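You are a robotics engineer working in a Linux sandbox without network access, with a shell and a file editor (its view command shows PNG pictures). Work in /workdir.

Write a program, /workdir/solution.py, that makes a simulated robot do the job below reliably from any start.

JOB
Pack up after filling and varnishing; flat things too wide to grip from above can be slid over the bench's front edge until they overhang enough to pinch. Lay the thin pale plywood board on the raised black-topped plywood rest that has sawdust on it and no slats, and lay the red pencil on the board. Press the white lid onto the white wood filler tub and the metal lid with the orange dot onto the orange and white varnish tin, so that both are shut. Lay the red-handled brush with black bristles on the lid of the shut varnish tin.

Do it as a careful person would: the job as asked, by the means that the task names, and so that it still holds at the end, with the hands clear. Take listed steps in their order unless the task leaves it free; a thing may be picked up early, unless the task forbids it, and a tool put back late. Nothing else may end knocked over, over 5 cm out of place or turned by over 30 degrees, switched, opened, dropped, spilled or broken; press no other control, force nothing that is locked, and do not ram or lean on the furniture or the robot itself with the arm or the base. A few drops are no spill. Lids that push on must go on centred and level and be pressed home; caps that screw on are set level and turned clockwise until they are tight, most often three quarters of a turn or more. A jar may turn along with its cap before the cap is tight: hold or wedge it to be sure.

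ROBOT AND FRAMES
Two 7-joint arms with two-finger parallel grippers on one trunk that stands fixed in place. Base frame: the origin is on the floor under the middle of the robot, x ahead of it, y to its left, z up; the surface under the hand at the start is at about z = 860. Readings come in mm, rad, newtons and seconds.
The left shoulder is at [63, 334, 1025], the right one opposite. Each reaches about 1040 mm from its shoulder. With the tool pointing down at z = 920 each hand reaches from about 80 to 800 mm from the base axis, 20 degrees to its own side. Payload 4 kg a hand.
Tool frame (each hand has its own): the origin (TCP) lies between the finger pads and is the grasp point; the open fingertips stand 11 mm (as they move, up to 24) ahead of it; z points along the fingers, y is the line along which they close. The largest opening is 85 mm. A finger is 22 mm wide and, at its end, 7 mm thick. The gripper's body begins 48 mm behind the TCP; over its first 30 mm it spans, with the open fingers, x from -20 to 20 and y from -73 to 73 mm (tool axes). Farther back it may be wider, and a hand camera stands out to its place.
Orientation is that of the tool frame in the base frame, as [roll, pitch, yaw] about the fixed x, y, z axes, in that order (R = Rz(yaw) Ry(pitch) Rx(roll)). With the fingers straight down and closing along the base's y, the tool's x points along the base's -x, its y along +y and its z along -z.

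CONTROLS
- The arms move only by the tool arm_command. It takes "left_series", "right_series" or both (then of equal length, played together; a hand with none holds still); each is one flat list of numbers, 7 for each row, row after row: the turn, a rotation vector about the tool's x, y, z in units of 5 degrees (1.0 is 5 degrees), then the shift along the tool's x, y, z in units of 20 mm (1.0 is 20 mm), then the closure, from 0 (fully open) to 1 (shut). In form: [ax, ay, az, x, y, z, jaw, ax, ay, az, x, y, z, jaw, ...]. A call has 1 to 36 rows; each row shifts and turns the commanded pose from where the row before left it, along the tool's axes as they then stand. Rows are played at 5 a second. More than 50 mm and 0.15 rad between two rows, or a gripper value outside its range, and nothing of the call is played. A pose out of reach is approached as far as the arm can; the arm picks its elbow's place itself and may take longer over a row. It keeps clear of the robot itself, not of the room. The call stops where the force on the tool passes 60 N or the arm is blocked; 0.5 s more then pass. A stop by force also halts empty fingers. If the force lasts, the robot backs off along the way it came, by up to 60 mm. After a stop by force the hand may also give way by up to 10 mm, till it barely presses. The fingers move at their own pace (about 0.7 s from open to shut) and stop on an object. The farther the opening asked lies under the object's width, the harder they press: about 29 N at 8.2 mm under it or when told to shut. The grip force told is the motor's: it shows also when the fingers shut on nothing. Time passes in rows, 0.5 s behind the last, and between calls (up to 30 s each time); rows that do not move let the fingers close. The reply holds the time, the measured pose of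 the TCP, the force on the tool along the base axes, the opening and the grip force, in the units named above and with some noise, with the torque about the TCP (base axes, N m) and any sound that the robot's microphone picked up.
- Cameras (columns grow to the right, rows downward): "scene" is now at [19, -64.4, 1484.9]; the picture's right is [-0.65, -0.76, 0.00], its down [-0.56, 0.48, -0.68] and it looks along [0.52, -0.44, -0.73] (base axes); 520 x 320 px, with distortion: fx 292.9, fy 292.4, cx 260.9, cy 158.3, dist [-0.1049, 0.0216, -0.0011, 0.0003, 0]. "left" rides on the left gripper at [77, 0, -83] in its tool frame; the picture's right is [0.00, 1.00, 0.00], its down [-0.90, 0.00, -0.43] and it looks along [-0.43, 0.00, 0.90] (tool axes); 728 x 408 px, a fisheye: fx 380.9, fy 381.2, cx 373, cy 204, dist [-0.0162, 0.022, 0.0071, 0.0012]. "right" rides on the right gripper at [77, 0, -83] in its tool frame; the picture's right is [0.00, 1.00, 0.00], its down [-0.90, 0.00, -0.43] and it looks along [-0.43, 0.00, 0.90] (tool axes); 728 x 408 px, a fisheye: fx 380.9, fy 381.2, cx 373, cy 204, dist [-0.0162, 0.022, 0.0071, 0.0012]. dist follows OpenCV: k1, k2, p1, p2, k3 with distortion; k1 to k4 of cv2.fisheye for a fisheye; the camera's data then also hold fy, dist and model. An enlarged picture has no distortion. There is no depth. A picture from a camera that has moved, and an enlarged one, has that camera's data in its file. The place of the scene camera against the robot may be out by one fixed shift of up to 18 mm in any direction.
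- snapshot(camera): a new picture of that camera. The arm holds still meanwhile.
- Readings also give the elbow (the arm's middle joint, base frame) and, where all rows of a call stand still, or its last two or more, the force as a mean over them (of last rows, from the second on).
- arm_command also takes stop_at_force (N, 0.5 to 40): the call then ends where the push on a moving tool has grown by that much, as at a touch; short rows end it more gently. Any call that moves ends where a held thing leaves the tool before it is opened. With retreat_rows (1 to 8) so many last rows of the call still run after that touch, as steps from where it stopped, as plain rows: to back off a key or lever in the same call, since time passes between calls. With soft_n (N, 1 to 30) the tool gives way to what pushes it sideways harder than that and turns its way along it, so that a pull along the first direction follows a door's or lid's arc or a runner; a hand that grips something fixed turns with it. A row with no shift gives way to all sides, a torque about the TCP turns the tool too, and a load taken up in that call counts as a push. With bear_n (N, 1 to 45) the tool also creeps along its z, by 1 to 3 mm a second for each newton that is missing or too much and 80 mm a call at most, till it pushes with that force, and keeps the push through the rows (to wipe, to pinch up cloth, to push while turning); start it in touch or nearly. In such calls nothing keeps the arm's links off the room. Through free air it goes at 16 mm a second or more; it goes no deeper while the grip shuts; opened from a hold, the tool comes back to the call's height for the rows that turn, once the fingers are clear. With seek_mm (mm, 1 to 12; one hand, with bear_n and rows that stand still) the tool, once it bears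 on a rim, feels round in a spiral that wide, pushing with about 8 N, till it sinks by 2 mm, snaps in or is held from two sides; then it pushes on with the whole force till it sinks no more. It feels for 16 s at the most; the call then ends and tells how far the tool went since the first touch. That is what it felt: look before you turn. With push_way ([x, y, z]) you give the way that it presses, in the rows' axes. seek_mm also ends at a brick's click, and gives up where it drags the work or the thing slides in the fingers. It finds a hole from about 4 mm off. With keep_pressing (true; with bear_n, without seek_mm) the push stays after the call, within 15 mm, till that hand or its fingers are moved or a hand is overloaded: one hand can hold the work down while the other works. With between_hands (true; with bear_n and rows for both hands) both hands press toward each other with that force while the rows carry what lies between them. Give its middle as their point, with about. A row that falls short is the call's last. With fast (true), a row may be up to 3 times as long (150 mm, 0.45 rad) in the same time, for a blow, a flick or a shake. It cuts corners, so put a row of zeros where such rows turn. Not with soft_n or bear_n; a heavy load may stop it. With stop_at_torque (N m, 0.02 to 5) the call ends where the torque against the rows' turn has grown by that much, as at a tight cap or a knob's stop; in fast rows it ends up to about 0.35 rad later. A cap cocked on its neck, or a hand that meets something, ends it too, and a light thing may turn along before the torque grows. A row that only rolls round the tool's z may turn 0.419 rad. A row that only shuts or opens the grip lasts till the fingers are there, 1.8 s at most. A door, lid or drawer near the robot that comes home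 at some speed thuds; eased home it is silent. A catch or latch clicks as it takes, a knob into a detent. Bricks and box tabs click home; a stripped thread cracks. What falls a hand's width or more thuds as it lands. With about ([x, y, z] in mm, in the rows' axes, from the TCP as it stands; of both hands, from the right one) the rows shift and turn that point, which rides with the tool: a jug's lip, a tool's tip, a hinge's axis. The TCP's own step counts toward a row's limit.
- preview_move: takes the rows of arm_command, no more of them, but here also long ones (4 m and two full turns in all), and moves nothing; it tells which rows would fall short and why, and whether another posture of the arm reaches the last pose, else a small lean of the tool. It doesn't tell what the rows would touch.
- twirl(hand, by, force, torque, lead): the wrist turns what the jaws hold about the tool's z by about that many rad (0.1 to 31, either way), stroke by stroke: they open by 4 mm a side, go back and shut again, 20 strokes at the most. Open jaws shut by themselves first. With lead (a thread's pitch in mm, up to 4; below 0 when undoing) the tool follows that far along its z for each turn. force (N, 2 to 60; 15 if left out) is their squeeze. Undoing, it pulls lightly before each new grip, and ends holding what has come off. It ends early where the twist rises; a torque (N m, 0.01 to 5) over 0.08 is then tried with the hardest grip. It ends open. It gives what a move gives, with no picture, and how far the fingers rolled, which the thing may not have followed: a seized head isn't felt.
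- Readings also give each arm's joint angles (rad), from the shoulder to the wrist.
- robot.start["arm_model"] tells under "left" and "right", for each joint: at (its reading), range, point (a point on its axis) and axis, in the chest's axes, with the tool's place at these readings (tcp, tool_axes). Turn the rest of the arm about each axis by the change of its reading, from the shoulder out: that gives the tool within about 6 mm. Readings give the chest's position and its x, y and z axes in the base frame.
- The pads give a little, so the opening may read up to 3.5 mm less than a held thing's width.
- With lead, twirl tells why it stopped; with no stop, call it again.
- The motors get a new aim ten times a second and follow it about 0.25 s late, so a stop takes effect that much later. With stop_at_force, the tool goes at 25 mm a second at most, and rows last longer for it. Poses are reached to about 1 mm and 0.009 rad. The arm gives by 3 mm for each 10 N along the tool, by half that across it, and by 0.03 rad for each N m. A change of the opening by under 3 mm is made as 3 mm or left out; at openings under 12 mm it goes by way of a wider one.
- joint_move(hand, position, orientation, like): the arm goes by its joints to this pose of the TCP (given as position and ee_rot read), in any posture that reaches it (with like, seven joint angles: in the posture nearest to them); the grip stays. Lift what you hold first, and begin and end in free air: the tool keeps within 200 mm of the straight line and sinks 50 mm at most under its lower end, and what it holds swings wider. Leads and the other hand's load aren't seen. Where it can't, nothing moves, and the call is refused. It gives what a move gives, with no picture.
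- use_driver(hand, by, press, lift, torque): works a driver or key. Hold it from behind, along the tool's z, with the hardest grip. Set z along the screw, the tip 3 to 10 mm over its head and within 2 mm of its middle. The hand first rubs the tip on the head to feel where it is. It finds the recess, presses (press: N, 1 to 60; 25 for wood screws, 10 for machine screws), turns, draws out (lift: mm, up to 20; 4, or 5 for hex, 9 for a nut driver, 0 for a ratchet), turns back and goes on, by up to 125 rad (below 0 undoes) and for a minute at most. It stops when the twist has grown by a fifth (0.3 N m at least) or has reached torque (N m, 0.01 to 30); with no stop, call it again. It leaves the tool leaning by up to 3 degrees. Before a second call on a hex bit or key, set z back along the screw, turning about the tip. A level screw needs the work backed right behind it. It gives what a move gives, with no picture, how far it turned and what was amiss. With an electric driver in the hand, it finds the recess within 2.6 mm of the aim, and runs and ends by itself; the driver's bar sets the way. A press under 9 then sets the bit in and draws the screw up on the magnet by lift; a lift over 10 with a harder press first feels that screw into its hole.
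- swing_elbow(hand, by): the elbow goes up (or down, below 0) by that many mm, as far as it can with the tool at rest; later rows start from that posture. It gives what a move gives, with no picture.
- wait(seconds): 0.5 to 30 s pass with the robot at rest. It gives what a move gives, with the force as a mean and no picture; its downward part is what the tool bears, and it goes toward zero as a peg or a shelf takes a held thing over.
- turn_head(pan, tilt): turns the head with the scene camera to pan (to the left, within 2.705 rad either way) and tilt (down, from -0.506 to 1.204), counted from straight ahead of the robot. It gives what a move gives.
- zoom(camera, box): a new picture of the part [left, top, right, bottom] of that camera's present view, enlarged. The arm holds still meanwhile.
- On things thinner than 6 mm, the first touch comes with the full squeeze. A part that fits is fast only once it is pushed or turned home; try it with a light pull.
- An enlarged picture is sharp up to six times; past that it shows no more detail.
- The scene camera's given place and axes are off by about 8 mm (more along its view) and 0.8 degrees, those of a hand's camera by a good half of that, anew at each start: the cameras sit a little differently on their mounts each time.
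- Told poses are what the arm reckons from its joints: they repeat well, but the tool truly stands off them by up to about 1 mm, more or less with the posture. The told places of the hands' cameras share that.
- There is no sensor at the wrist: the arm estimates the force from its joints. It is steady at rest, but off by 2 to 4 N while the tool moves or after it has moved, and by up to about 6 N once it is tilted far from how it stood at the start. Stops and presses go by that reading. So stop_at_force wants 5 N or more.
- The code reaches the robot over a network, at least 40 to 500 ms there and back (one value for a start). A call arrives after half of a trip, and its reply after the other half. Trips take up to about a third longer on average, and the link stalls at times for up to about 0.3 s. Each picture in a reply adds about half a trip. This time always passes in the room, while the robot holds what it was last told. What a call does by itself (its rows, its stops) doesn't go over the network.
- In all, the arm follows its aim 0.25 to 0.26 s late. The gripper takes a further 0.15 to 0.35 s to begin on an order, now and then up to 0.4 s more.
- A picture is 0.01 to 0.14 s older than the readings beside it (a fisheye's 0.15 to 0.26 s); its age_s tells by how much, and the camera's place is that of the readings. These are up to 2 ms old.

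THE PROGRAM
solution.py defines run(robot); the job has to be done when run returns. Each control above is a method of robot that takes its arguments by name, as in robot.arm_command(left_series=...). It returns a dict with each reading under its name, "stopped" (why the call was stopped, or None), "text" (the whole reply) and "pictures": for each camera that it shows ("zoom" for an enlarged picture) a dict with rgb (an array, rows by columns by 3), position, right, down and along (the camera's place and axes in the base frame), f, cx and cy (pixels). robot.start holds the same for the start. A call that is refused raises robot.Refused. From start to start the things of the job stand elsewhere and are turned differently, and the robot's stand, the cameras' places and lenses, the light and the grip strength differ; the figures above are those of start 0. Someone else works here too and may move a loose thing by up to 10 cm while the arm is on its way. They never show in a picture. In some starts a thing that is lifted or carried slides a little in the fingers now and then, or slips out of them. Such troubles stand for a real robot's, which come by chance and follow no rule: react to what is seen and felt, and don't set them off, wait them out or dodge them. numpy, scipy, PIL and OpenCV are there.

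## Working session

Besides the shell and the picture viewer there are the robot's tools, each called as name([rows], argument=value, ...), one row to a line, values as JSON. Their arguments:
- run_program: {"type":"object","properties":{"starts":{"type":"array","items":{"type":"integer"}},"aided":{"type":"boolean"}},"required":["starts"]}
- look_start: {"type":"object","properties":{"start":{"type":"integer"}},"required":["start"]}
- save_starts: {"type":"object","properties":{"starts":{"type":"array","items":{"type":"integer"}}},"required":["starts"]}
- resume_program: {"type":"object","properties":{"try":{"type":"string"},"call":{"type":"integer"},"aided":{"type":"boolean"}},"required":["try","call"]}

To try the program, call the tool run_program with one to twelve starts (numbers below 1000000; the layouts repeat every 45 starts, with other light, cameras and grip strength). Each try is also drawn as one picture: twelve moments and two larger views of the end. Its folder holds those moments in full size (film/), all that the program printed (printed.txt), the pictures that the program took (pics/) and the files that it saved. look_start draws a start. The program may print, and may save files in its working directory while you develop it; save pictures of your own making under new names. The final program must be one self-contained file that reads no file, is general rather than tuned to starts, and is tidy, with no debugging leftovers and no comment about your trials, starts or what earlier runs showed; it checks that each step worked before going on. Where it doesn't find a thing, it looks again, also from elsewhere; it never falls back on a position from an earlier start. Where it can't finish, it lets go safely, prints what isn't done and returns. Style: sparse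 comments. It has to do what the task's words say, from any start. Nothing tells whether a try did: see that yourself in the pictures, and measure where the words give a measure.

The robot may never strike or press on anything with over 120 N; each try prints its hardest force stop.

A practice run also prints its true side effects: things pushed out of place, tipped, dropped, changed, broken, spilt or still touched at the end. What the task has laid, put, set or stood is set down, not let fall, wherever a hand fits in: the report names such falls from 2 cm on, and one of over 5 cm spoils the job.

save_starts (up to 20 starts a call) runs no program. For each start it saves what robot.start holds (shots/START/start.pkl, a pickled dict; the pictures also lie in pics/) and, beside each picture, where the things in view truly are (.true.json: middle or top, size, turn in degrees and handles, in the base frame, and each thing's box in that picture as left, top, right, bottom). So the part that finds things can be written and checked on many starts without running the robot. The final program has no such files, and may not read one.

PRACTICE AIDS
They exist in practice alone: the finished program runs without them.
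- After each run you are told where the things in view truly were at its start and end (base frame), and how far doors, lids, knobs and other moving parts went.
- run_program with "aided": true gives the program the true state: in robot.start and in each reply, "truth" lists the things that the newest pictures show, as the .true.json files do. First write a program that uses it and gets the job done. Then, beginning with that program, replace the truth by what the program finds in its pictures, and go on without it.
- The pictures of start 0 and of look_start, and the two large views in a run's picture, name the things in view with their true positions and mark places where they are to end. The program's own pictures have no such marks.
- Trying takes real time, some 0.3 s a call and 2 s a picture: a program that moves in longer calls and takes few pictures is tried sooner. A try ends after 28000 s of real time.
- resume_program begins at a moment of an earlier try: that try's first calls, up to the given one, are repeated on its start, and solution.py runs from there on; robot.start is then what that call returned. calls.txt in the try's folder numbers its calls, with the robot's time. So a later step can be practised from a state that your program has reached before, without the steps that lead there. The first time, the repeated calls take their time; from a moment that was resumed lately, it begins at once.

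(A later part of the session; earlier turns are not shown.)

```bash
cd /workdir && ls && ls src dev && wc -l src/* dev/*.py && cat src/a_kin.py src/b_world.py
```

```text
dev
pics
runs
shots
solution.py
src
start0
dev:
__pycache__
build_truth.sh
common.py
e2.py
e3.py
e4.py
e5.py
e6.py
e_truth.py
fake.py
fitdrift.py
kin0.py
last.sh
layouts.py
map.py
mont.py
show.sh
t1.py
t2.py
t3.py
x.py
z_log.py
z_run.py

src:
__pycache__
a_kin.py
b_world.py
c_rig.py
f_job.py
      0 src/__pycache__
    131 src/a_kin.py
    156 src/b_world.py
    267 src/c_rig.py
    508 src/f_job.py
     42 dev/common.py
     33 dev/e2.py
     24 dev/e3.py
     30 dev/e4.py
     34 dev/e5.py
     43 dev/e6.py
     87 dev/e_truth.py
     50 dev/fake.py
     34 dev/fitdrift.py
     28 dev/kin0.py
     22 dev/layouts.py
     20 dev/map.py
     15 dev/mont.py
     13 dev/t1.py
     18 dev/t2.py
     36 dev/t3.py
     68 dev/x.py
     64 dev/z_log.py
     19 dev/z_run.py
   1742 totalwc: src/__pycache__: Is a directory
```

```bash
cd /workdir && cat src/c_rig.py
```

```text
class Option:
    """One way to make a move: a cost, a hand, the poses that it passes and its first opening.

    An option that is not complete yet has a function, more, that gives its continuations.
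    """

    def __init__(self, cost, hand, poses, opening, more=None, **details):
        self.cost, self.hand, self.poses, self.opening, self.more = cost, hand, poses, opening, more
        self.rated, self.strain = 0, 0.
        self.__dict__.update(details)

    def extended(self, cost, poses, more=None, **details):
        longer = copy.copy(self)
        longer.__dict__.update(details, cost=self.cost + cost, poses=self.poses + poses, more=more)
        return longer


def tightness(gap, least, easy):
    """A cost that is 0 from easy up, 1 at least and endless below it."""
    return np.where(gap < least, np.inf, np.clip((easy - gap) / (easy - least), 0, 1) ** 2)


class Rig:
    """Moves the arms, with a model of them to choose postures and clear ways."""

    MAST, HEAD, PLATE_Z, CEILING = np.array([-50., 0.]), np.array([-20., 0., 1520.]), 740., 1850.

    def __init__(self, robot):
        self.robot, self.reading = robot, robot.start
        self.chain = {hand: Chain(robot.start, hand) for hand in HANDS}
        self.aim = {hand: self.pose(hand) for hand in HANDS}
        self.opening = dict.fromkeys(HANDS, 85.)
        self.parking = {hand: self.joints(hand) for hand in HANDS}
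        self.random = np.random.default_rng(0)
        self.heard = ''

    def pose(self, hand):
        return (np.array(self.reading[hand + '_position'], float),
                Rotation.from_euler('xyz', self.reading[hand + '_ee_rot']).as_matrix())

    def joints(self, hand):
        return np.array(self.reading[hand + '_joint angles'], float)

    def width(self, hand):
        return self.reading[hand + '_gripper_width']

    def force(self, hand):
        return np.array(self.reading[hand + '_contact_force'], float)

    def note(self, reply):
        self.reading = reply
        self.heard += str(reply.get('heard', ''))

    def rows(self, hand, poses, step, turn):
        path = dense([self.aim[hand]] + poses, step, turn)
        closure = 1 - self.opening[hand] / 85
        return [[*np.degrees(Rotation.from_matrix(a[1].T @ b[1]).as_rotvec()) / 5, *(b[0] - a[0]) @ a[1] / 20, closure]
                for a, b in zip(path, path[1:])]

    def play(self, hand, poses, step=35., turn=0.11, still=0, **options):
        """Sends the rows for these poses and tells why they were stopped, if they were."""
        rows = self.rows(hand, poses, step, turn) + [[0.] * 6 + [1 - self.opening[hand] / 85]] * still
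        for first in range(0, len(rows), 36):
            series = [float(x) for row in rows[first:first + 36] for x in row]
            self.note(self.robot.arm_command(**{hand + '_series': series}, **options))
            stopped = self.reading['stopped'] or ('out of reach' if 'out of reach' in self.reading['text'] else None)
            if stopped:
                self.aim[hand] = self.pose(hand)
                return stopped
        if 'bear_n' in options:
            self.aim[hand] = shifted(self.pose(hand), -0.3 * options['bear_n'] * EZ)
        elif poses:
            self.aim[hand] = poses[-1]
        return None

    def move(self, hand, poses, step=35., turn=0.11, exact=False, **options):
        """A move through free air."""
        stopped = self.play(hand, poses, step, turn, **options)
        if stopped and 'left the tool' in stopped:
            if self.opening[hand] == 0:
                raise Slipped('it slipped out of the fingers')
            stopped = self.play(hand, poses[-1:], step, turn, **options)
        if stopped:
            raise Trouble(stopped)
        (p, rot), (aim, aim_rot) = self.pose(hand), self.aim[hand]
        miss, swing = p - aim, Rotation.from_matrix(aim_rot.T @ rot).as_rotvec()
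        self.aim[hand] = (aim + miss * (1 if norm(miss) > 1.6 else 0.4),
                          aim_rot @ spin(unit(swing), norm(swing) * (1 if norm(swing) > 0.015 else 0.4)))
        if norm(miss) > 12:
            raise Trouble('the hand did not arrive')
        if exact and norm(miss) > 1.6:
            self.move(hand, poses[-1:])

    def touch(self, hand, by, force=5.):
        """Creeps until the tool meets something and tells whether it did."""
        stopped = self.play(hand, [shifted(self.aim[hand], by)], max(1., norm(by) / 35), stop_at_force=force)
        if stopped and 'left the tool' in stopped and self.opening[hand] == 0:
            raise Slipped('it slipped out of the fingers')
        return bool(stopped) and 'force' in stopped

    def grip(self, hand, opening):
        if opening != self.opening[hand]:
            self.opening[hand] = opening
            self.play(hand, [], still=3)
        return self.width(hand)

    def reaches(self, hand, poses):
        series = [float(x) for row in self.rows(hand, poses, 400., 0.3)[:36] for x in row]
        return not series or 'every row is in reach' in self.robot.preview_move(**{hand + '_series': series})['text']

    def arm_balls(self, hand, q):
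        points, _, tcp, tool = self.chain[hand].forward(q)
        spans = ((points[:, 1], points[:, 3], np.linspace(0.25, 1, 6), 52), (points[:, 3], points[:, 5], np.linspace(0.2, 1, 5), 47),
                 (points[:, 5], tcp, np.array([0.2, 0.4]), 41))
        centres = np.concatenate([a[:, None] + (b - a)[:, None] * t[:, None] for a, b, t, _ in spans], 1)
        return centres, np.concatenate([np.full(len(t), r) for _, _, t, r in spans]), tcp, tool

    def clearance(self, hand, q, solids, other_q, opening=None):
        """For each posture, the gap between the arm (with the hand, given its opening) and all else."""
        other = HANDS[hand == 'left']
        points, radii, tcp, tool = self.arm_balls(hand, q)
        upper_arm = points[:, :6]
        if opening is not None:
            balls = hand_balls(opening)
            points = np.concatenate([points, tcp[:, None] + balls[:, :3] @ tool.transpose(0, 2, 1)], 1)
            radii = np.concatenate([radii, balls[:, 3]])
        gap = np.minimum.reduce([distance(points, solids), norm(points[..., :2] - self.MAST) - 28,
                                 norm(points - self.HEAD) - 115, points[..., 2] - self.PLATE_Z, self.CEILING - points[..., 2]])
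        for name in HANDS:
            shoulder = self.chain[name].shoulder
            post = np.hypot(norm(points[..., :2] - shoulder[:2]), np.maximum(points[..., 2] - shoulder[2], 0)) - 58
            first = 6 if name == hand else 0
            gap[:, first:] = np.minimum(gap, post - 15 * (name != hand))[:, first:]
        gap[:, 11:] = np.minimum(gap[:, 11:], norm(points[:, 11:, None] - upper_arm[:, None, ::2]).min(2) - 58)
        others, sizes, other_tcp, other_tool = self.arm_balls(other, other_q)
        others = np.vstack([others[0], other_tcp - 70 * other_tool[:, :, 2]])
        apart = np.sqrt(np.maximum((points ** 2).sum(2)[..., None] - 2 * points @ others.T + (others ** 2).sum(1), 0))
        return (np.minimum(gap, (apart - np.append(sizes, 105) - 15).min(2)) - radii).min(1)

    def in_range(self, hand, pose, spare=0.):
        chain = self.chain[hand]
        wrist = pose[0] - chain.hand * pose[1][:, 2]
        return 238 + spare < norm(wrist - chain.shoulder) < chain.upper + chain.fore - 4 and norm(wrist[:2] - self.MAST) > 86 + spare

    def rate(self, option, solids):
        """Follows an option's poses from every starting posture, and adds what the best costs in joint range and room."""
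        hand, chain, poses = option.hand, self.chain[option.hand], option.poses[max(option.rated - 1, 0):]
        if not all(self.in_range(hand, pose) for pose in poses):
            return False
        if option.rated:
            first, q, strain = option.tracks
        else:
            first = q = chain.postures(*poses[0])
            strain = np.zeros(len(q))
        for p, rot in dense(poses):
            if len(q) == 0:
                break
            before = q
            for _ in range(2):
                q = chain.approach(q, p, rot)[0]
            gap = self.clearance(hand, q, solids, self.parking[HANDS[hand == 'left']])
            strain = np.maximum(strain, tightness(chain.margin(q), 0.04, 0.3) + tightness(gap, 12, 40)
                                + tightness(-np.abs(q - before).max(1), -0.7, -0.3))
            first, q, strain = (x[np.isfinite(strain)] for x in (first, q, strain))
        if len(q):
            total = strain + 0.1 * np.abs(first - self.joints(hand)).max(1)
            option.tracks, option.rated, option.posture = (first, q, strain), len(option.poses), first[total.argmin()]
            option.cost, option.strain = option.cost - option.strain + total.min(), total.min()
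        return len(q) > 0

    def choose(self, options, solids):
        """The complete options that an arm can follow, cheapest first, each with its starting posture."""
        queue, order = [], itertools.count()
        while True:
            for option in options:
                if np.isfinite(option.cost):
                    heapq.heappush(queue, (option.cost, next(order), option))
            if not queue:
                return
            option, options = heapq.heappop(queue)[2], []
            if option.rated < len(option.poses):
                options = [option] * self.rate(option, solids)
            elif option.more:
                options = option.more(option)
            else:
                yield option

    def best(self, options, solids):
        return next(self.choose(options, solids), None)

    def route(self, hand, goal, solids, room, direct):
        """Postures that lead to the goal with straight, clear moves of the joints (two random trees that meet)."""
        chain, start = self.chain[hand], self.joints(hand)
        other_q, opening = self.joints(HANDS[hand == 'left']), self.width(hand)
        ends = self.clearance(hand, np.array([start, goal]), solids, other_q, opening)

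        def advance(a, b):
            q = np.linspace(a, b, int(np.abs(b - a).max() / 0.05) + 2)
            wanted = np.minimum(ends[0] - 4 + room * np.abs(q - start).max(1), ends[1] - 4 + room * np.abs(q - goal).max(1))
            clear = self.clearance(hand, q, solids, other_q, opening) >= np.minimum(wanted, room)
            return b if clear.all() else q[max(clear.argmin() - 2, 0)]

        def grow(tree, toward):
            way = min(tree, key=lambda way: norm(way[-1] - toward))
            q = advance(way[-1], toward)
            if norm(q - way[-1]) > 0.05:
                tree.append(way + [q])
            return way + [q]

        if direct and advance(start, goal) is goal:
            return [goal]
        trees, low = ([[start]], [[goal]]), chain.low + [0.15, 0.15, 0.15, 0.55, 0.15, 0.15, 0.15]
        for k in range(1200):
            via = start + (goal - start) * self.random.random() + self.random.normal(0, min(0.2 + k / 100, 1.2), 7)
            one = grow(trees[k % 2], np.clip(via, low, chain.high - 0.15))
            two = grow(trees[1 - k % 2], one[-1])
            if two[-1] is one[-1]:
                way, short = (one + two[-2::-1])[::1 - 2 * (k % 2)], []
                while len(way) > 1:
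                    way = way[next((i for i in range(len(way) - 1, 1, -1) if (direct or short) and advance(way[0], way[i]) is way[i]), 1):]
                    short.append(way[0])
                return short
        return []

    def hop(self, hand, q):
        """One move by the joints; tells whether the arm took the posture that was asked."""
        _, _, tcp, tool = self.chain[hand].forward(q)
        with warnings.catch_warnings():
            warnings.simplefilter('ignore')
            angles = Rotation.from_matrix(tool[0]).as_euler('xyz')
        try:
            self.note(self.robot.joint_move(hand=hand, position=tcp[0].tolist(), orientation=angles.tolist(), like=q.tolist()))
        except self.robot.Refused:
            return False
        self.aim[hand] = self.pose(hand)
        if self.reading['stopped']:
            raise Trouble(self.reading['stopped'])
        return np.abs(self.joints(hand) - q).max() < 0.35

    def travel(self, hand, goal, solids):
        """Takes the empty hand to a posture, in hops short enough to keep to the checked way."""
        for stride, room in ((1., 35.), (0.6, 22.), (0.5, 35.), (0.4, 18.)):
            way = [self.joints(hand)] + self.route(hand, goal, solids, room, direct=stride > 0.5)
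            longest = stride * np.array([0.8, 0.6, 0.8, 0.8, 1., 1., 3.])
            hops = [q for a, b in zip(way, way[1:]) for q in np.linspace(a, b, int((np.abs(b - a) / longest).max()) + 2)[1:]]
            if hops and all(self.hop(hand, q) for q in hops):
                return
        raise OutOfReach(f'no clear way for the {hand} arm')

    def park(self, hand, solids):
        if np.abs(self.joints(hand) - self.parking[hand])[:6].max() > 0.3:
            self.travel(hand, np.append(self.parking[hand][:6], np.clip(self.joints(hand)[6], -2.6, 2.6)), solids)

    def begin(self, options, solids):
        """Brings a hand to the first pose of the best option that the arm confirms it can follow."""
        for option in itertools.islice(self.choose(options, solids), 6):
            self.park(HANDS[option.hand == 'left'], solids)
            try:
                self.travel(option.hand, option.posture, solids)
            except OutOfReach:
                continue
            if self.reaches(option.hand, option.poses):
                self.grip(option.hand, option.opening)
                return option
        raise OutOfReach('no arm reaches there')
```

```bash
cd /workdir && cat src/a_kin.py src/b_world.py
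```

```text
import copy
import heapq
import itertools
import warnings

import cv2
import numpy as np
from scipy import ndimage
from scipy.optimize import least_squares
from scipy.spatial.transform import Rotation

HANDS = ('left', 'right')
BENCH_Z = 860.
EX, EY, EZ = np.eye(3)
DOWN = np.diag([-1., 1., -1.])


def unit(v):
    v = np.asarray(v, float)
    return v / (np.linalg.norm(v, axis=-1, keepdims=True) + 1e-12)


def norm(v):
    return np.linalg.norm(v, axis=-1)


def wrap(a):
    return (a + np.pi) % (2 * np.pi) - np.pi


def heading(a):
    return np.stack([np.cos(a), np.sin(a)], -1)


def bearing(v):
    return np.arctan2(v[..., 1], v[..., 0])


def perp(v):
    return np.stack([-v[..., 1], v[..., 0]], -1)


def at(xy, z):
    xy = np.asarray(xy, float)[..., :2]
    return np.concatenate([xy, np.broadcast_to(z, xy.shape[:-1])[..., None]], -1)


def spin(axis, angle):
    k = np.cross(np.eye(3), axis)
    a = np.asarray(angle, float)[..., None, None]
    return np.eye(3) + np.sin(a) * k + (1 - np.cos(a)) * (k @ k)


def downward(yaw, lean=0.):
    """Fingers down; the camera side faces away from yaw, and lean tips the fingers toward yaw."""
    return spin(EZ, yaw) @ spin(EY, -lean) @ DOWN


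def level(yaw, side):
    """Fingers pointing along yaw and closing vertically; side +1 has the camera on their left."""
    return spin(EZ, yaw) @ np.array([[0., 0., 1.], [side, 0., 0.], [0., side, 0.]])


class Chain:
    """Kinematics of one arm."""

    def __init__(self, start, hand):
        model = start['arm_model'][hand]
        axes, origin = np.array(start['chest axes'], float), np.array(start['chest position'], float)
        self.at = np.array(model['at'])
        self.low, self.high = np.array(model['range']).T
        self.point = np.array(model['point']) @ axes + origin
        self.axis = unit(np.array(model['axis']) @ axes)
        self.tcp = np.array(model['tcp']) @ axes + origin
        self.tool = (np.array(model['tool_axes']) @ axes).T
        points, axis, tcp, tool = (x[0] for x in self.forward(np.zeros(7)))
        self.sign = np.sign(axis.sum(1))
        self.shoulder = at(points[0], points[1, 2])
        self.upper, self.fore, self.hand = np.diff([points[1, 2], points[3, 2], points[5, 2], tcp[2]])
        self.tool_zero = tool

    def forward(self, q):
        q = np.atleast_2d(q) - self.at
        rot, shift = np.tile(np.eye(3), (len(q), 1, 1)), np.zeros((len(q), 3))
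        points, axes = np.empty((2, len(q), 7, 3))
        for j in range(7):
            points[:, j] = rot @ self.point[j] + shift
            axes[:, j] = rot @ self.axis[j]
            rot = rot @ spin(self.axis[j], q[:, j])
            shift = points[:, j] - rot @ self.point[j]
        return points, axes, rot @ self.tcp + shift, rot @ self.tool

    def margin(self, q):
        return np.minimum(q - self.low, self.high - q).min(-1)

    def approach(self, q, p, rot):
        """One least-motion step toward a pose, and the error before it."""
        points, axes, tcp, tool = self.forward(q)
        jac = np.concatenate([np.cross(axes, tcp[:, None] - points) / 300, axes], 2).transpose(0, 2, 1)
        turn = Rotation.from_matrix(rot @ tool.transpose(0, 2, 1)).as_rotvec()
        inverse = jac.transpose(0, 2, 1) @ np.linalg.inv(jac @ jac.transpose(0, 2, 1) + 1e-4 * np.eye(6))
        error = np.hstack([(p - tcp) / 300, turn])
        return q + (inverse @ error[..., None])[..., 0], norm(error)

    def postures(self, p, rot, count=24):
        """Joint angles for a pose, all round the elbow's circle."""
        wrist = p - self.hand * rot[:, 2]
        reach, line = norm(wrist - self.shoulder), unit(wrist - self.shoulder)
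        cosine = (reach ** 2 - self.upper ** 2 - self.fore ** 2) / (2 * self.upper * self.fore)
        if abs(cosine) > 0.999:
            return np.empty((0, 7))
        bend = np.arccos(cosine)
        opening = np.arctan2(self.fore * np.sin(bend), self.upper + self.fore * cosine)
        up = unit(EZ - line * line[2])
        upper = spin(line, np.arange(count) * 2 * np.pi / count) @ (np.cos(opening) * line + np.sin(opening) * up)
        hinge = unit(np.cross(upper, line))
        frame = np.stack([np.cross(hinge, upper), hinge, upper], -1)
        rest = (frame @ spin(EY, bend)).transpose(0, 2, 1) @ rot @ self.tool_zero.T

        def zyz(m, s):
            return np.stack([np.arctan2(s * m[:, 1, 2], s * m[:, 0, 2]), s * np.arccos(np.clip(m[:, 2, 2], -1, 1)),
                             np.arctan2(s * m[:, 2, 1], -s * m[:, 2, 0])], 1)

        q = np.vstack([np.hstack([zyz(frame, a), np.full((count, 1), bend), zyz(rest, b)])
                       for a in (1, -1) for b in (1, -1)]) * self.sign
        q = q[self.margin(q) > -0.05]
        if len(q) == 0:
            return q
        for _ in range(4):
            q, error = self.approach(q, p, rot)
        return q[(self.margin(q) > 0) & (error < 0.01)]


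class Trouble(Exception):
    """A step did not go as it should."""


class Slipped(Trouble):
    """The held thing left the fingers."""


class Moved(Trouble):
    def __init__(self, kind):
        super().__init__(f'the {kind} is no longer where it was seen')


class OutOfReach(Trouble):
    """Neither arm can make the move."""


# Half length and half width of the straight part, rounding radius and height, in mm.
SHAPES = {
    'board': (135., 70., 0., 9.),
    'pencil': (82., 0., 4., 8.),
    'brush': (70., 0., 18., 13.),
    'tub': (0., 0., 40., 113.),
    'tin': (0., 0., 53., 117.),
    'white lid': (0., 0., 44., 9.5),
    'metal lid': (0., 0., 52.5, 3.5),
}
LID_OF = {'tub': 'white lid', 'tin': 'metal lid'}
REST_Z = BENCH_Z + 110


class Thing:
    """An upright thing of the job, standing on a surface at the height base."""

    def __init__(self, kind, xy, yaw=0., base=BENCH_Z):
        self.kind, self.xy, self.yaw, self.base = kind, np.array(xy[:2], float), float(yaw), float(base)
        self.long, self.wide, self.radius, self.height = SHAPES[kind]
        self.top = self.base + self.height
        self.middle = at(self.xy, self.base + self.height / 2)
        self.axis = heading(self.yaw)

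    def moved(self, xy=None, yaw=None, base=None):
        return Thing(self.kind, self.xy if xy is None else xy, self.yaw if yaw is None else yaw,
                     self.base if base is None else base)

    def flat_distance(self, xy):
        d = xy - self.xy
        a, b = np.abs(d @ self.axis) - self.long, np.abs(d @ perp(self.axis)) - self.wide
        return np.hypot(np.maximum(a, 0), np.maximum(b, 0)) + np.minimum(np.maximum(a, b), 0) - self.radius

    def outline(self):
        if self.long == 0:
            return self.xy + self.radius * heading(np.arange(24) * np.pi / 12)
        a, b = self.long + self.radius, self.wide + self.radius
        local = [(a * t, b * s) for t in np.linspace(-1, 1, 13) for s in (-1, 1)]
        local += [(a * s, b * t) for t in np.linspace(-1, 1, 7)[1:-1] for s in (-1, 1)]
        return self.xy + np.array(local) @ np.array([self.axis, perp(self.axis)])


class Block:
    """A convex upright prism."""

    def __init__(self, corners, top, base=0.):
        self.corners = cv2.convexHull(np.float32(corners))[:, 0].astype(float)
        self.top, self.base = top, base
        self.xy = np.array(cv2.minAreaRect(np.float32(corners))[0])
        self.normals = -perp(unit(np.roll(self.corners, -1, 0) - self.corners))
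        self.offsets = (self.normals * self.corners).sum(1)

    def flat_distance(self, xy):
        return (xy @ self.normals.T - self.offsets).max(-1)


def distance(points, solids):
    nearest = np.full(points.shape[:-1], 500.)
    for solid in solids:
        flat = solid.flat_distance(points[..., :2])
        upright = np.maximum(points[..., 2] - solid.top, solid.base - points[..., 2])
        outside = np.hypot(np.maximum(flat, 0), np.maximum(upright, 0))
        nearest = np.minimum(nearest, outside + np.minimum(np.maximum(flat, upright), 0))
    return nearest


class Edge:
    """The bench's front edge; u runs along it to the right and v into the bench."""

    def __init__(self, yaw, offset):
        self.yaw, self.offset = yaw, offset
        self.inward = heading(yaw)
        self.right = -perp(self.inward)

    def u(self, xy):
        return xy[..., :2] @ self.right

    def v(self, xy):
        return xy[..., :2] @ self.inward - self.offset

    def xy(self, u, v):
        return np.multiply.outer(u, self.right) + np.multiply.outer(np.add(v, self.offset), self.inward)

    def block(self, u0, u1, v0, v1, top):
        return Block(self.xy([u0, u1, u1, u0], [v0, v0, v1, v1]), top)


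def tip_length(opening):
    return np.interp(opening, [0, 20, 40, 60, 85], [24.3, 24.5, 22.9, 19.2, 11.3])


def hand_balls(opening):
    """The gripper and its cameras as balls (x, y, z, radius) in the tool frame."""
    tip, half, share = tip_length(opening), opening / 2, opening / 85
    knuckle, root = np.array([26 + half, tip - 51]), np.array([55 + 7 * share, -63 - 24 * share])
    quarter = [(7.5, half + 3.5, tip - 3.5, 3.8), (4.5, half + 7, tip - 16, 7.5), (4.5, half + 7, tip - 31, 7.5),
               (11, half + 8, tip - 46, 8.5), (6, *knuckle, 9), (6, *(knuckle + root) / 2, 9), (6, *root, 9),
               (11, 12 + half / 2, -56, 9), (16, 16, -118, 15)]
    balls = [(x * a, y * b, z, r) for x, y, z, r in quarter for a in (1, -1) for b in (1, -1)]
    for s in (1, -1):
        balls += [(0, 20 * s, -88, 19), (-47, 9 * s, -93, 14), (-47, 9 * s, -108, 14), (66, 30 * s, -153, 18)]
    return np.array(balls + [(80, 0, -98, 21), (66, 0, -153, 18), (0, 0, -150, 38), (0, 0, -195, 38)])


def between(a, b, step, turn):
    """Poses from just after a up to b."""
    swing = Rotation.from_matrix(a[1].T @ b[1]).as_rotvec()
    count = max(1, int(np.ceil(max(norm(b[0] - a[0]) / step, norm(swing) / turn))))
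    shares = np.arange(1, count + 1) / count
    turns = a[1] @ spin(unit(swing), norm(swing) * shares)
    return [(a[0] + (b[0] - a[0]) * s, rot) for s, rot in zip(shares, turns)]


def dense(poses, step=25., turn=0.12):
    return poses[:1] + [pose for a, b in zip(poses, poses[1:]) for pose in between(a, b, step, turn)]


def shifted(pose, by):
    return pose[0] + by, pose[1]


def sweep_gap(poses, balls, solids):
    """The least clearance of balls that ride with the tool along these poses."""
    p, rot = (np.array(x) for x in zip(*dense(poses, 10., 0.06)))
    points = p[:, None] + balls[:, :3] @ rot.transpose(0, 2, 1)
    return (distance(points, solids) - balls[:, 3]).min()


def load_balls(thing, pose):
    points = (at(np.vstack([thing.outline(), thing.xy]), thing.middle[2]) - pose[0]) @ pose[1]
    return np.hstack([points, np.full((len(points), 1), thing.height / 2)])


def carried(pose, thing, goal):
    """Where the tool is once the thing it holds at this pose has been brought to the goal."""
    turn = spin(EZ, goal.yaw - thing.yaw)
    return goal.middle + turn @ (pose[0] - thing.middle), turn @ pose[1]
```

```bash
cd /workdir && sed -n 1,260p src/f_job.py
```

```text
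# How far the middle stays behind the bench's edge for the pinch, and how deep the fingers take the thing.
PINCH = {'board': (83., 28.), 'white lid': (14., 14.), 'metal lid': (17., 15.)}
# Where along a slim thing the fingers may take it, how wide it is there, and the cost of that hold.
HOLDS = {'pencil': ((0, 8, 0.), (20, 8, 0.2), (-20, 8, 0.2), (45, 8, 0.5), (-45, 8, 0.5)),
         'brush': ((27, 39, 0.), (-34, 18, 0.2), (-60, 23, 0.4))}


def lowest_tip(rot, opening):
    """From the TCP to the middle of the fingertips' lowest edge."""
    side = 0. if abs(rot[2, 0]) < 0.05 else -11. * np.sign(rot[2, 0])
    return rot @ [side, 0., tip_length(opening)]


def stances(shoulder, xy, leans):
    """Ways to put the fingertips on a place from above: the lean, the turn from the arm's line, the tool's axes."""
    radial = bearing(xy - shoulder[:2])
    for turn in np.radians(np.arange(-150, 181, 30)):
        yield 0., abs(turn), downward(radial + np.pi + turn)
    for turn, lean in itertools.product(np.radians(np.arange(-100, 101, 25)), leans):
        yield lean, abs(turn), downward(radial + np.pi + turn, -lean)


def hand_cost(poses, opening, solids, least=4., easy=25.):
    return float(tightness(sweep_gap(poses, hand_balls(opening), solids), least, easy))


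def add_hand_cost(option):
    yield option.extended(hand_cost(option.poses, option.opening, option.near), [])


def lies_on(thing, support, within):
    return abs(thing.base - support.top) < 20 and norm(thing.xy - support.xy) < within


class Job(Lookout):
    """The steps of the job; each looks at how things stand, does what is missing and checks the outcome."""

    def __init__(self, robot):
        super().__init__(robot)
        self.carrying, self.snapped = None, set()

    def give_up(self, retreat, trouble):
        self.rig.move(self.hand, [retreat], 15.)
        raise trouble

    def in_the_way(self, way):
        """What a thing would meet when it is slid through these places."""
        points = np.vstack([a.outline() + (b.outline() - a.outline()) * t
                            for a, b in zip(way, way[1:]) for t in np.linspace(0.1, 1, 10)])
        near = [s for s in self.solids(way[0].kind, bench=False) if s.top > way[0].base + 1 and s.base < way[0].top]
        return [s for s in near if s.flat_distance(points).min() < min(7, s.flat_distance(way[0].outline()).min() - 3)]

    def drags(self, way):
        thing = way[0]
        opening = {'board': 50., 'brush': 13., 'pencil': 0.5}.get(thing.kind, 30.)
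        others = [s for s in self.solids(thing.kind) if s.top > thing.top]
        offsets = {'brush': np.outer([15, -55, 65], thing.axis)}.get(thing.kind, [(thing.long == 0) * 10 * self.edge.inward])
        for hand, offset in itertools.product(HANDS, offsets):
            for lean, turn, rot in stances(self.rig.chain[hand].shoulder, thing.xy + offset, (0.3, 0.55, 0.8, 1.05)):
                on = (at(thing.xy + offset, thing.top) - lowest_tip(rot, opening), rot)
                slide = [carried(on, thing, place) for place in way]
                poses = [shifted(on, 70 * EZ)] + slide + [shifted(slide[-1], 70 * EZ)]
                cost = 0.8 * lean + 0.02 * turn + norm(offset) / 100 + 0.2 * (hand != self.hand)
                yield Option(cost, hand, poses, opening, add_hand_cost, near=others)

    def drag(self, way):
        """Presses the fingertips on a thing and slides it through these places."""
        thing, plan = way[0], self.begin(self.drags(way))
        rig, hand, hover, on = self.rig, plan.hand, *plan.poses[:2]
        rig.move(hand, [shifted(on, 16 * EZ)], 20.)
        if self.has_moved(thing):
            self.give_up(hover, Moved(thing.kind))
        if not rig.touch(hand, -26 * EZ) or not -6 < rig.pose(hand)[0][2] - on[0][2] < 12:
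            self.give_up(hover, Trouble(f'the fingers did not come down on the {thing.kind}'))
        if self.has_moved(thing):
            self.give_up(hover, Moved(thing.kind))
        slide = [rig.aim[hand]] * 3 + [(at(p, rig.aim[hand][0][2]), rot) for p, rot in plan.poses[2:-1]]
        # Both the arm and the thing lag a little behind the aim.
        last = slide[-1][0] - slide[-2][0]
        slide[-1] = shifted(slide[-1], unit(last) * (3.5 + min(0.06 * norm(last), 3.5)))
        stopped = rig.play(hand, slide, 6., 0.05, bear_n=9., push_way=(-EZ @ on[1]).tolist())
        self.things[thing.kind] = way[-1]
        rig.move(hand, [shifted(rig.aim[hand], 70 * EZ)], 20.)
        if stopped:
            raise Trouble(stopped)

    def free_places(self, thing, keep_clear=()):
        """Places on the bench with room round them, and their costs."""
        u, v = np.meshgrid(np.arange(self.bay[0] + 100, self.bay[1] - 80, 25.), np.arange(80, 300, 25.))
        others = self.solids(thing.kind, bench=False) + list(keep_clear)
        places = []
        for xy in self.edge.xy(u.ravel(), v.ravel()):
            for turn in np.radians([0, 45, -45, 90, -90]) if thing.long else [0]:
                place = thing.moved(xy, thing.yaw + turn, BENCH_Z)
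                rim = place.outline()
                room = min([s.flat_distance(rim).min() - 45 * (s.top > BENCH_Z + 30) for s in others] + [self.edge.v(rim).min()])
                if room > 18:
                    places.append((norm(xy - thing.xy) / 400 + 0.15 * abs(turn) + max(50 - room, 0) / 100, place))
        places.sort(key=lambda entry: entry[0])
        spread = []
        for cost, place in places:
            if len(spread) < 12 and all(norm(place.xy - p.xy) > 70 or abs(place.yaw - p.yaw) > 1 for _, p in spread):
                spread.append((cost, place))
        return spread

    def relocate(self, thing, places):
        """Lifts, or else slides, a thing to one of these places on the bench."""
        if thing.kind in HOLDS:
            try:
                return self.pick_and_lay(thing, places)
            except OutOfReach:
                pass
        for _, place in places:
            along = thing.moved(thing.xy + thing.axis * ((place.xy - thing.xy) @ thing.axis))
            for way in ([thing, place], [thing, along, place]):
                if not self.in_the_way(way) and self.rig.best(self.drags(way), self.solids()):
                    return self.drag(way)
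        raise OutOfReach(f'there is no way to move the {thing.kind}')

    def grasps(self, thing, goals):
        others = [s for s in self.solids(thing.kind) if s.top > thing.base + 1]
        for (along, width, cost), flip, lean in itertools.product(HOLDS[thing.kind], (0, np.pi), (0, -0.3, 0.3, -0.55, 0.55, -0.8)):
            rot, opening = downward(thing.yaw + flip, lean), width + 21.
            take = (at(thing.xy + along * thing.axis, thing.base + 1.5) - lowest_tip(rot, opening), rot)
            hover = shifted(take, 75 * unit(EZ - rot[:, 2]))
            cost += 0.5 * abs(lean) + hand_cost([hover, take], opening, others, 3., 20.)
            for hand in HANDS:
                yield Option(cost + 0.1 * (hand != self.hand), hand, [hover, take], opening, self.add_places,
                             thing=thing, goals=goals, width=width)

    def add_places(self, option):
        for cost, goal in option.goals:
            if self.rig.in_range(option.hand, carried(option.poses[1], option.thing, goal)):
                yield option.extended(cost, [], self.add_carry, goal=goal)

    def add_carry(self, option):
        thing, take = option.thing, option.poses[1]
        lay, others = carried(take, thing, option.goal), [s for s in self.solids(thing.kind) if s.top > thing.base + 1]
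        end, load = [lay, shifted(lay, 60 * EZ)], np.vstack([load_balls(thing, take), hand_balls(option.width)])
        cost = hand_cost(end, option.opening, [s for s in others if s.top > option.goal.base + 1])
        for height in (max(take[0][2], lay[0][2]) + 35, take[0][2] - thing.base + REST_Z + 55):
            way = [(at(take[0], height), take[1]), (at(lay[0], height), lay[1])]
            if sweep_gap(way, load, others) > 18:
                yield option.extended(cost, way + end)
                return

    def close_on(self, plan, least, most):
        if not least < self.rig.grip(plan.hand, 0.) < most:
            self.rig.grip(plan.hand, plan.opening)
            self.give_up(plan.poses[0], Trouble(f'the {plan.thing.kind} is not between the fingers'))
        self.carrying = plan

    def set_down(self, lay):
        """Lowers the held thing until it lies; one that hangs askew is levelled by a little more push."""
        rig, hand = self.rig, self.hand
        for _ in range(3):
            if not rig.touch(hand, lay[0] - 8 * EZ - rig.aim[hand][0]):
                raise Trouble('there is nothing under the held thing')
            if rig.pose(hand)[0][2] < lay[0][2] + 6:
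                return
        if rig.pose(hand)[0][2] > lay[0][2] + 18:
            raise Trouble('the held thing is caught on something')

    def pick_and_lay(self, thing, goals, support=None):
        """Takes a slim thing from above and lays it at one of the goals, given with their costs."""
        plan = self.begin(self.grasps(thing, goals))
        rig, hand = self.rig, plan.hand
        hover, take, lifted, over, lay, _ = plan.poses
        rig.move(hand, [shifted(take, 0.3 * (hover[0] - take[0]))], 20., exact=True)
        if self.has_moved(thing):
            self.give_up(hover, Moved(thing.kind))
        if rig.play(hand, [shifted(take, 3 * EZ)], 4., stop_at_force=7.):
            self.give_up(hover, Trouble(f'the fingers did not get round the {thing.kind}'))
        rig.touch(hand, -7 * EZ)
        rig.move(hand, [(rig.pose(hand)[0] + (tip_length(plan.width) - tip_length(plan.opening) + 1) * EZ, take[1])])
        if self.has_moved(thing):
            self.give_up(hover, Moved(thing.kind))
        self.close_on(plan, plan.width - 6, plan.width + 5)
        rig.move(hand, [shifted(take, 15 * EZ)], 5.)
        rig.move(hand, [lifted, over], 25., 0.08)
        by = self.support_shift(support)
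        rig.move(hand, [shifted(over, by)], 15., exact=True)
        self.set_down(shifted(lay, by))
        rig.grip(hand, rig.width(hand) + 16)
        self.carrying, self.things[thing.kind] = None, plan.goal.moved(plan.goal.xy + by[:2])
        rig.move(hand, [shifted(rig.aim[hand], 60 * EZ)], 12.)

    def bring(self, thing, goals_for, support):
        """Lays a slim thing on the support, by way of a handier place on the bench if it has to be."""
        try:
            self.pick_and_lay(thing, goals_for(thing), support)
        except OutOfReach:
            onward = [(cost, place, self.rig.best(self.grasps(place, goals_for(place)), self.solids(thing.kind)))
                      for cost, place in self.free_places(thing)]
            self.relocate(thing, [(cost + plan.cost, place) for cost, place, plan in onward if plan])
            thing = self.find(thing.kind)
            self.pick_and_lay(thing, goals_for(thing), support)

    def pinches(self, thing):
        """Poses that take an overhanging thing between level fingers, with their costs."""
        depth = PINCH[thing.kind][1]
        for turn, side in itertools.product(np.radians(np.arange(-70, 71, 10)), (1, -1)):
            if thing.long:
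                toward = thing.axis * np.sign(thing.axis @ self.edge.inward)
                tips = [(abs(off) / 200, thing.xy - (thing.long - depth) * toward + off * perp(toward)) for off in (0, 20, -20, 42, -42)]
            else:
                tips = [(0., thing.xy - (thing.radius - depth) * heading(self.edge.yaw + 0.4 * turn))]
            rot = level(self.edge.yaw + turn, side)
            for cost, tip in tips:
                yield cost + 0.35 * turn ** 2, (at(tip, thing.middle[2]) - tip_length(0) * rot[:, 2], rot)

    def settings(self, thing, take, support):
        """Places on the support from which the lower finger stays clear of it, with their costs."""
        finger = np.array([[x, 0, tip_length(0) - z] for x in np.linspace(-11, 11, 7) for z in (0, 15, 30)])
        nearer, backs = self.edge.right * np.sign(self.edge.u(thing.xy) - self.edge.u(support.xy)), np.arange(0, 130, 0.5)
        for turn, short in itertools.product(np.radians(np.arange(-90, 91, 15)), (0, 55, 110) if thing.long else [0]):
            goal = thing.moved(support.xy + short * nearer, thing.yaw + turn, support.top)
            p, rot = carried(take, thing, goal)
            points = (p + finger @ rot.T)[:, :2]
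            out = unit(points[9] - goal.xy)
            clear = support.flat_distance(points + backs[:, None, None] * out).min(1) > (14 if thing.long else 5)
            goal = goal.moved(goal.xy + backs[clear.argmax()] * out)
            if thing.long and (support.flat_distance(goal.xy) > -50 or self.in_the_way([goal, goal.moved(support.xy)])):
                continue
            if clear.any():
                yield 0.1 * abs(turn) + norm(goal.xy - support.xy) / 400, goal

    def lifts(self, hand, thing, take, solids):
        """A few clear ways, with their costs, to raise a pinched thing above the rests and pots."""
        if thing.long:
            moves = itertools.product((30, -30, 60, -60, 100, -100), (0, 40, 80, -60, -100), (0, 0.35, -0.35, 0.6, -0.6), [25])
        else:
            moves = itertools.product((0, 70, -70), (60, 130), (0, 0.4, -0.4), (90, 40))
        found, load = 0, load_balls(thing, take)
        for cost, (u, v, turn, z) in sorted((np.hypot(m[0], m[1]) / 600 + 0.2 * abs(m[2]) - m[3] / 5000, m) for m in moves):
            place = thing.moved(thing.xy + u * self.edge.right + v * self.edge.inward, thing.yaw + turn)
            poses = [shifted(take, 22 * EZ)] + [carried(take, thing, place.moved(base=b)) for b in (thing.base + z, REST_Z + 65)]
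            if not all(self.rig.in_range(hand, pose, 20.) for pose in poses[1:]) or sweep_gap(poses[1:], load, solids) < 8:
                continue
            if sweep_gap(poses[:2], load, solids) > min(8, sweep_gap(poses[:1], load, solids) - 3):
                cost += hand_cost(poses, 8., solids)
                if np.isfinite(cost):
                    found += 1
                    yield cost, poses
            if found == 3:
                return

    def transfers(self, thing, support, extra=0., **details):
        """Options to pinch an overhanging thing and set it on the support."""
        for (cost, take), hand in itertools.product(self.pinches(thing), HANDS):
            yield Option(extra + cost, hand, [shifted(take, -45 * take[1][:, 2]), take], 36., self.add_room,
                         thing=thing, support=support, **details)

    def add_room(self, option):
        front, body = option.poses, hand_balls(36.)
        cost = 0.3 * hand_cost(front, 10., [self.bench], 2., 8.) + hand_cost(front, 36., self.solids(option.thing.kind, bench=False))
        behind = sweep_gap(front, body[body[:, 2] < -70], [option.thing, self.bench])
        yield option.extended(cost + float(tightness(behind, 5, 20)), [], self.add_lifts)
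```

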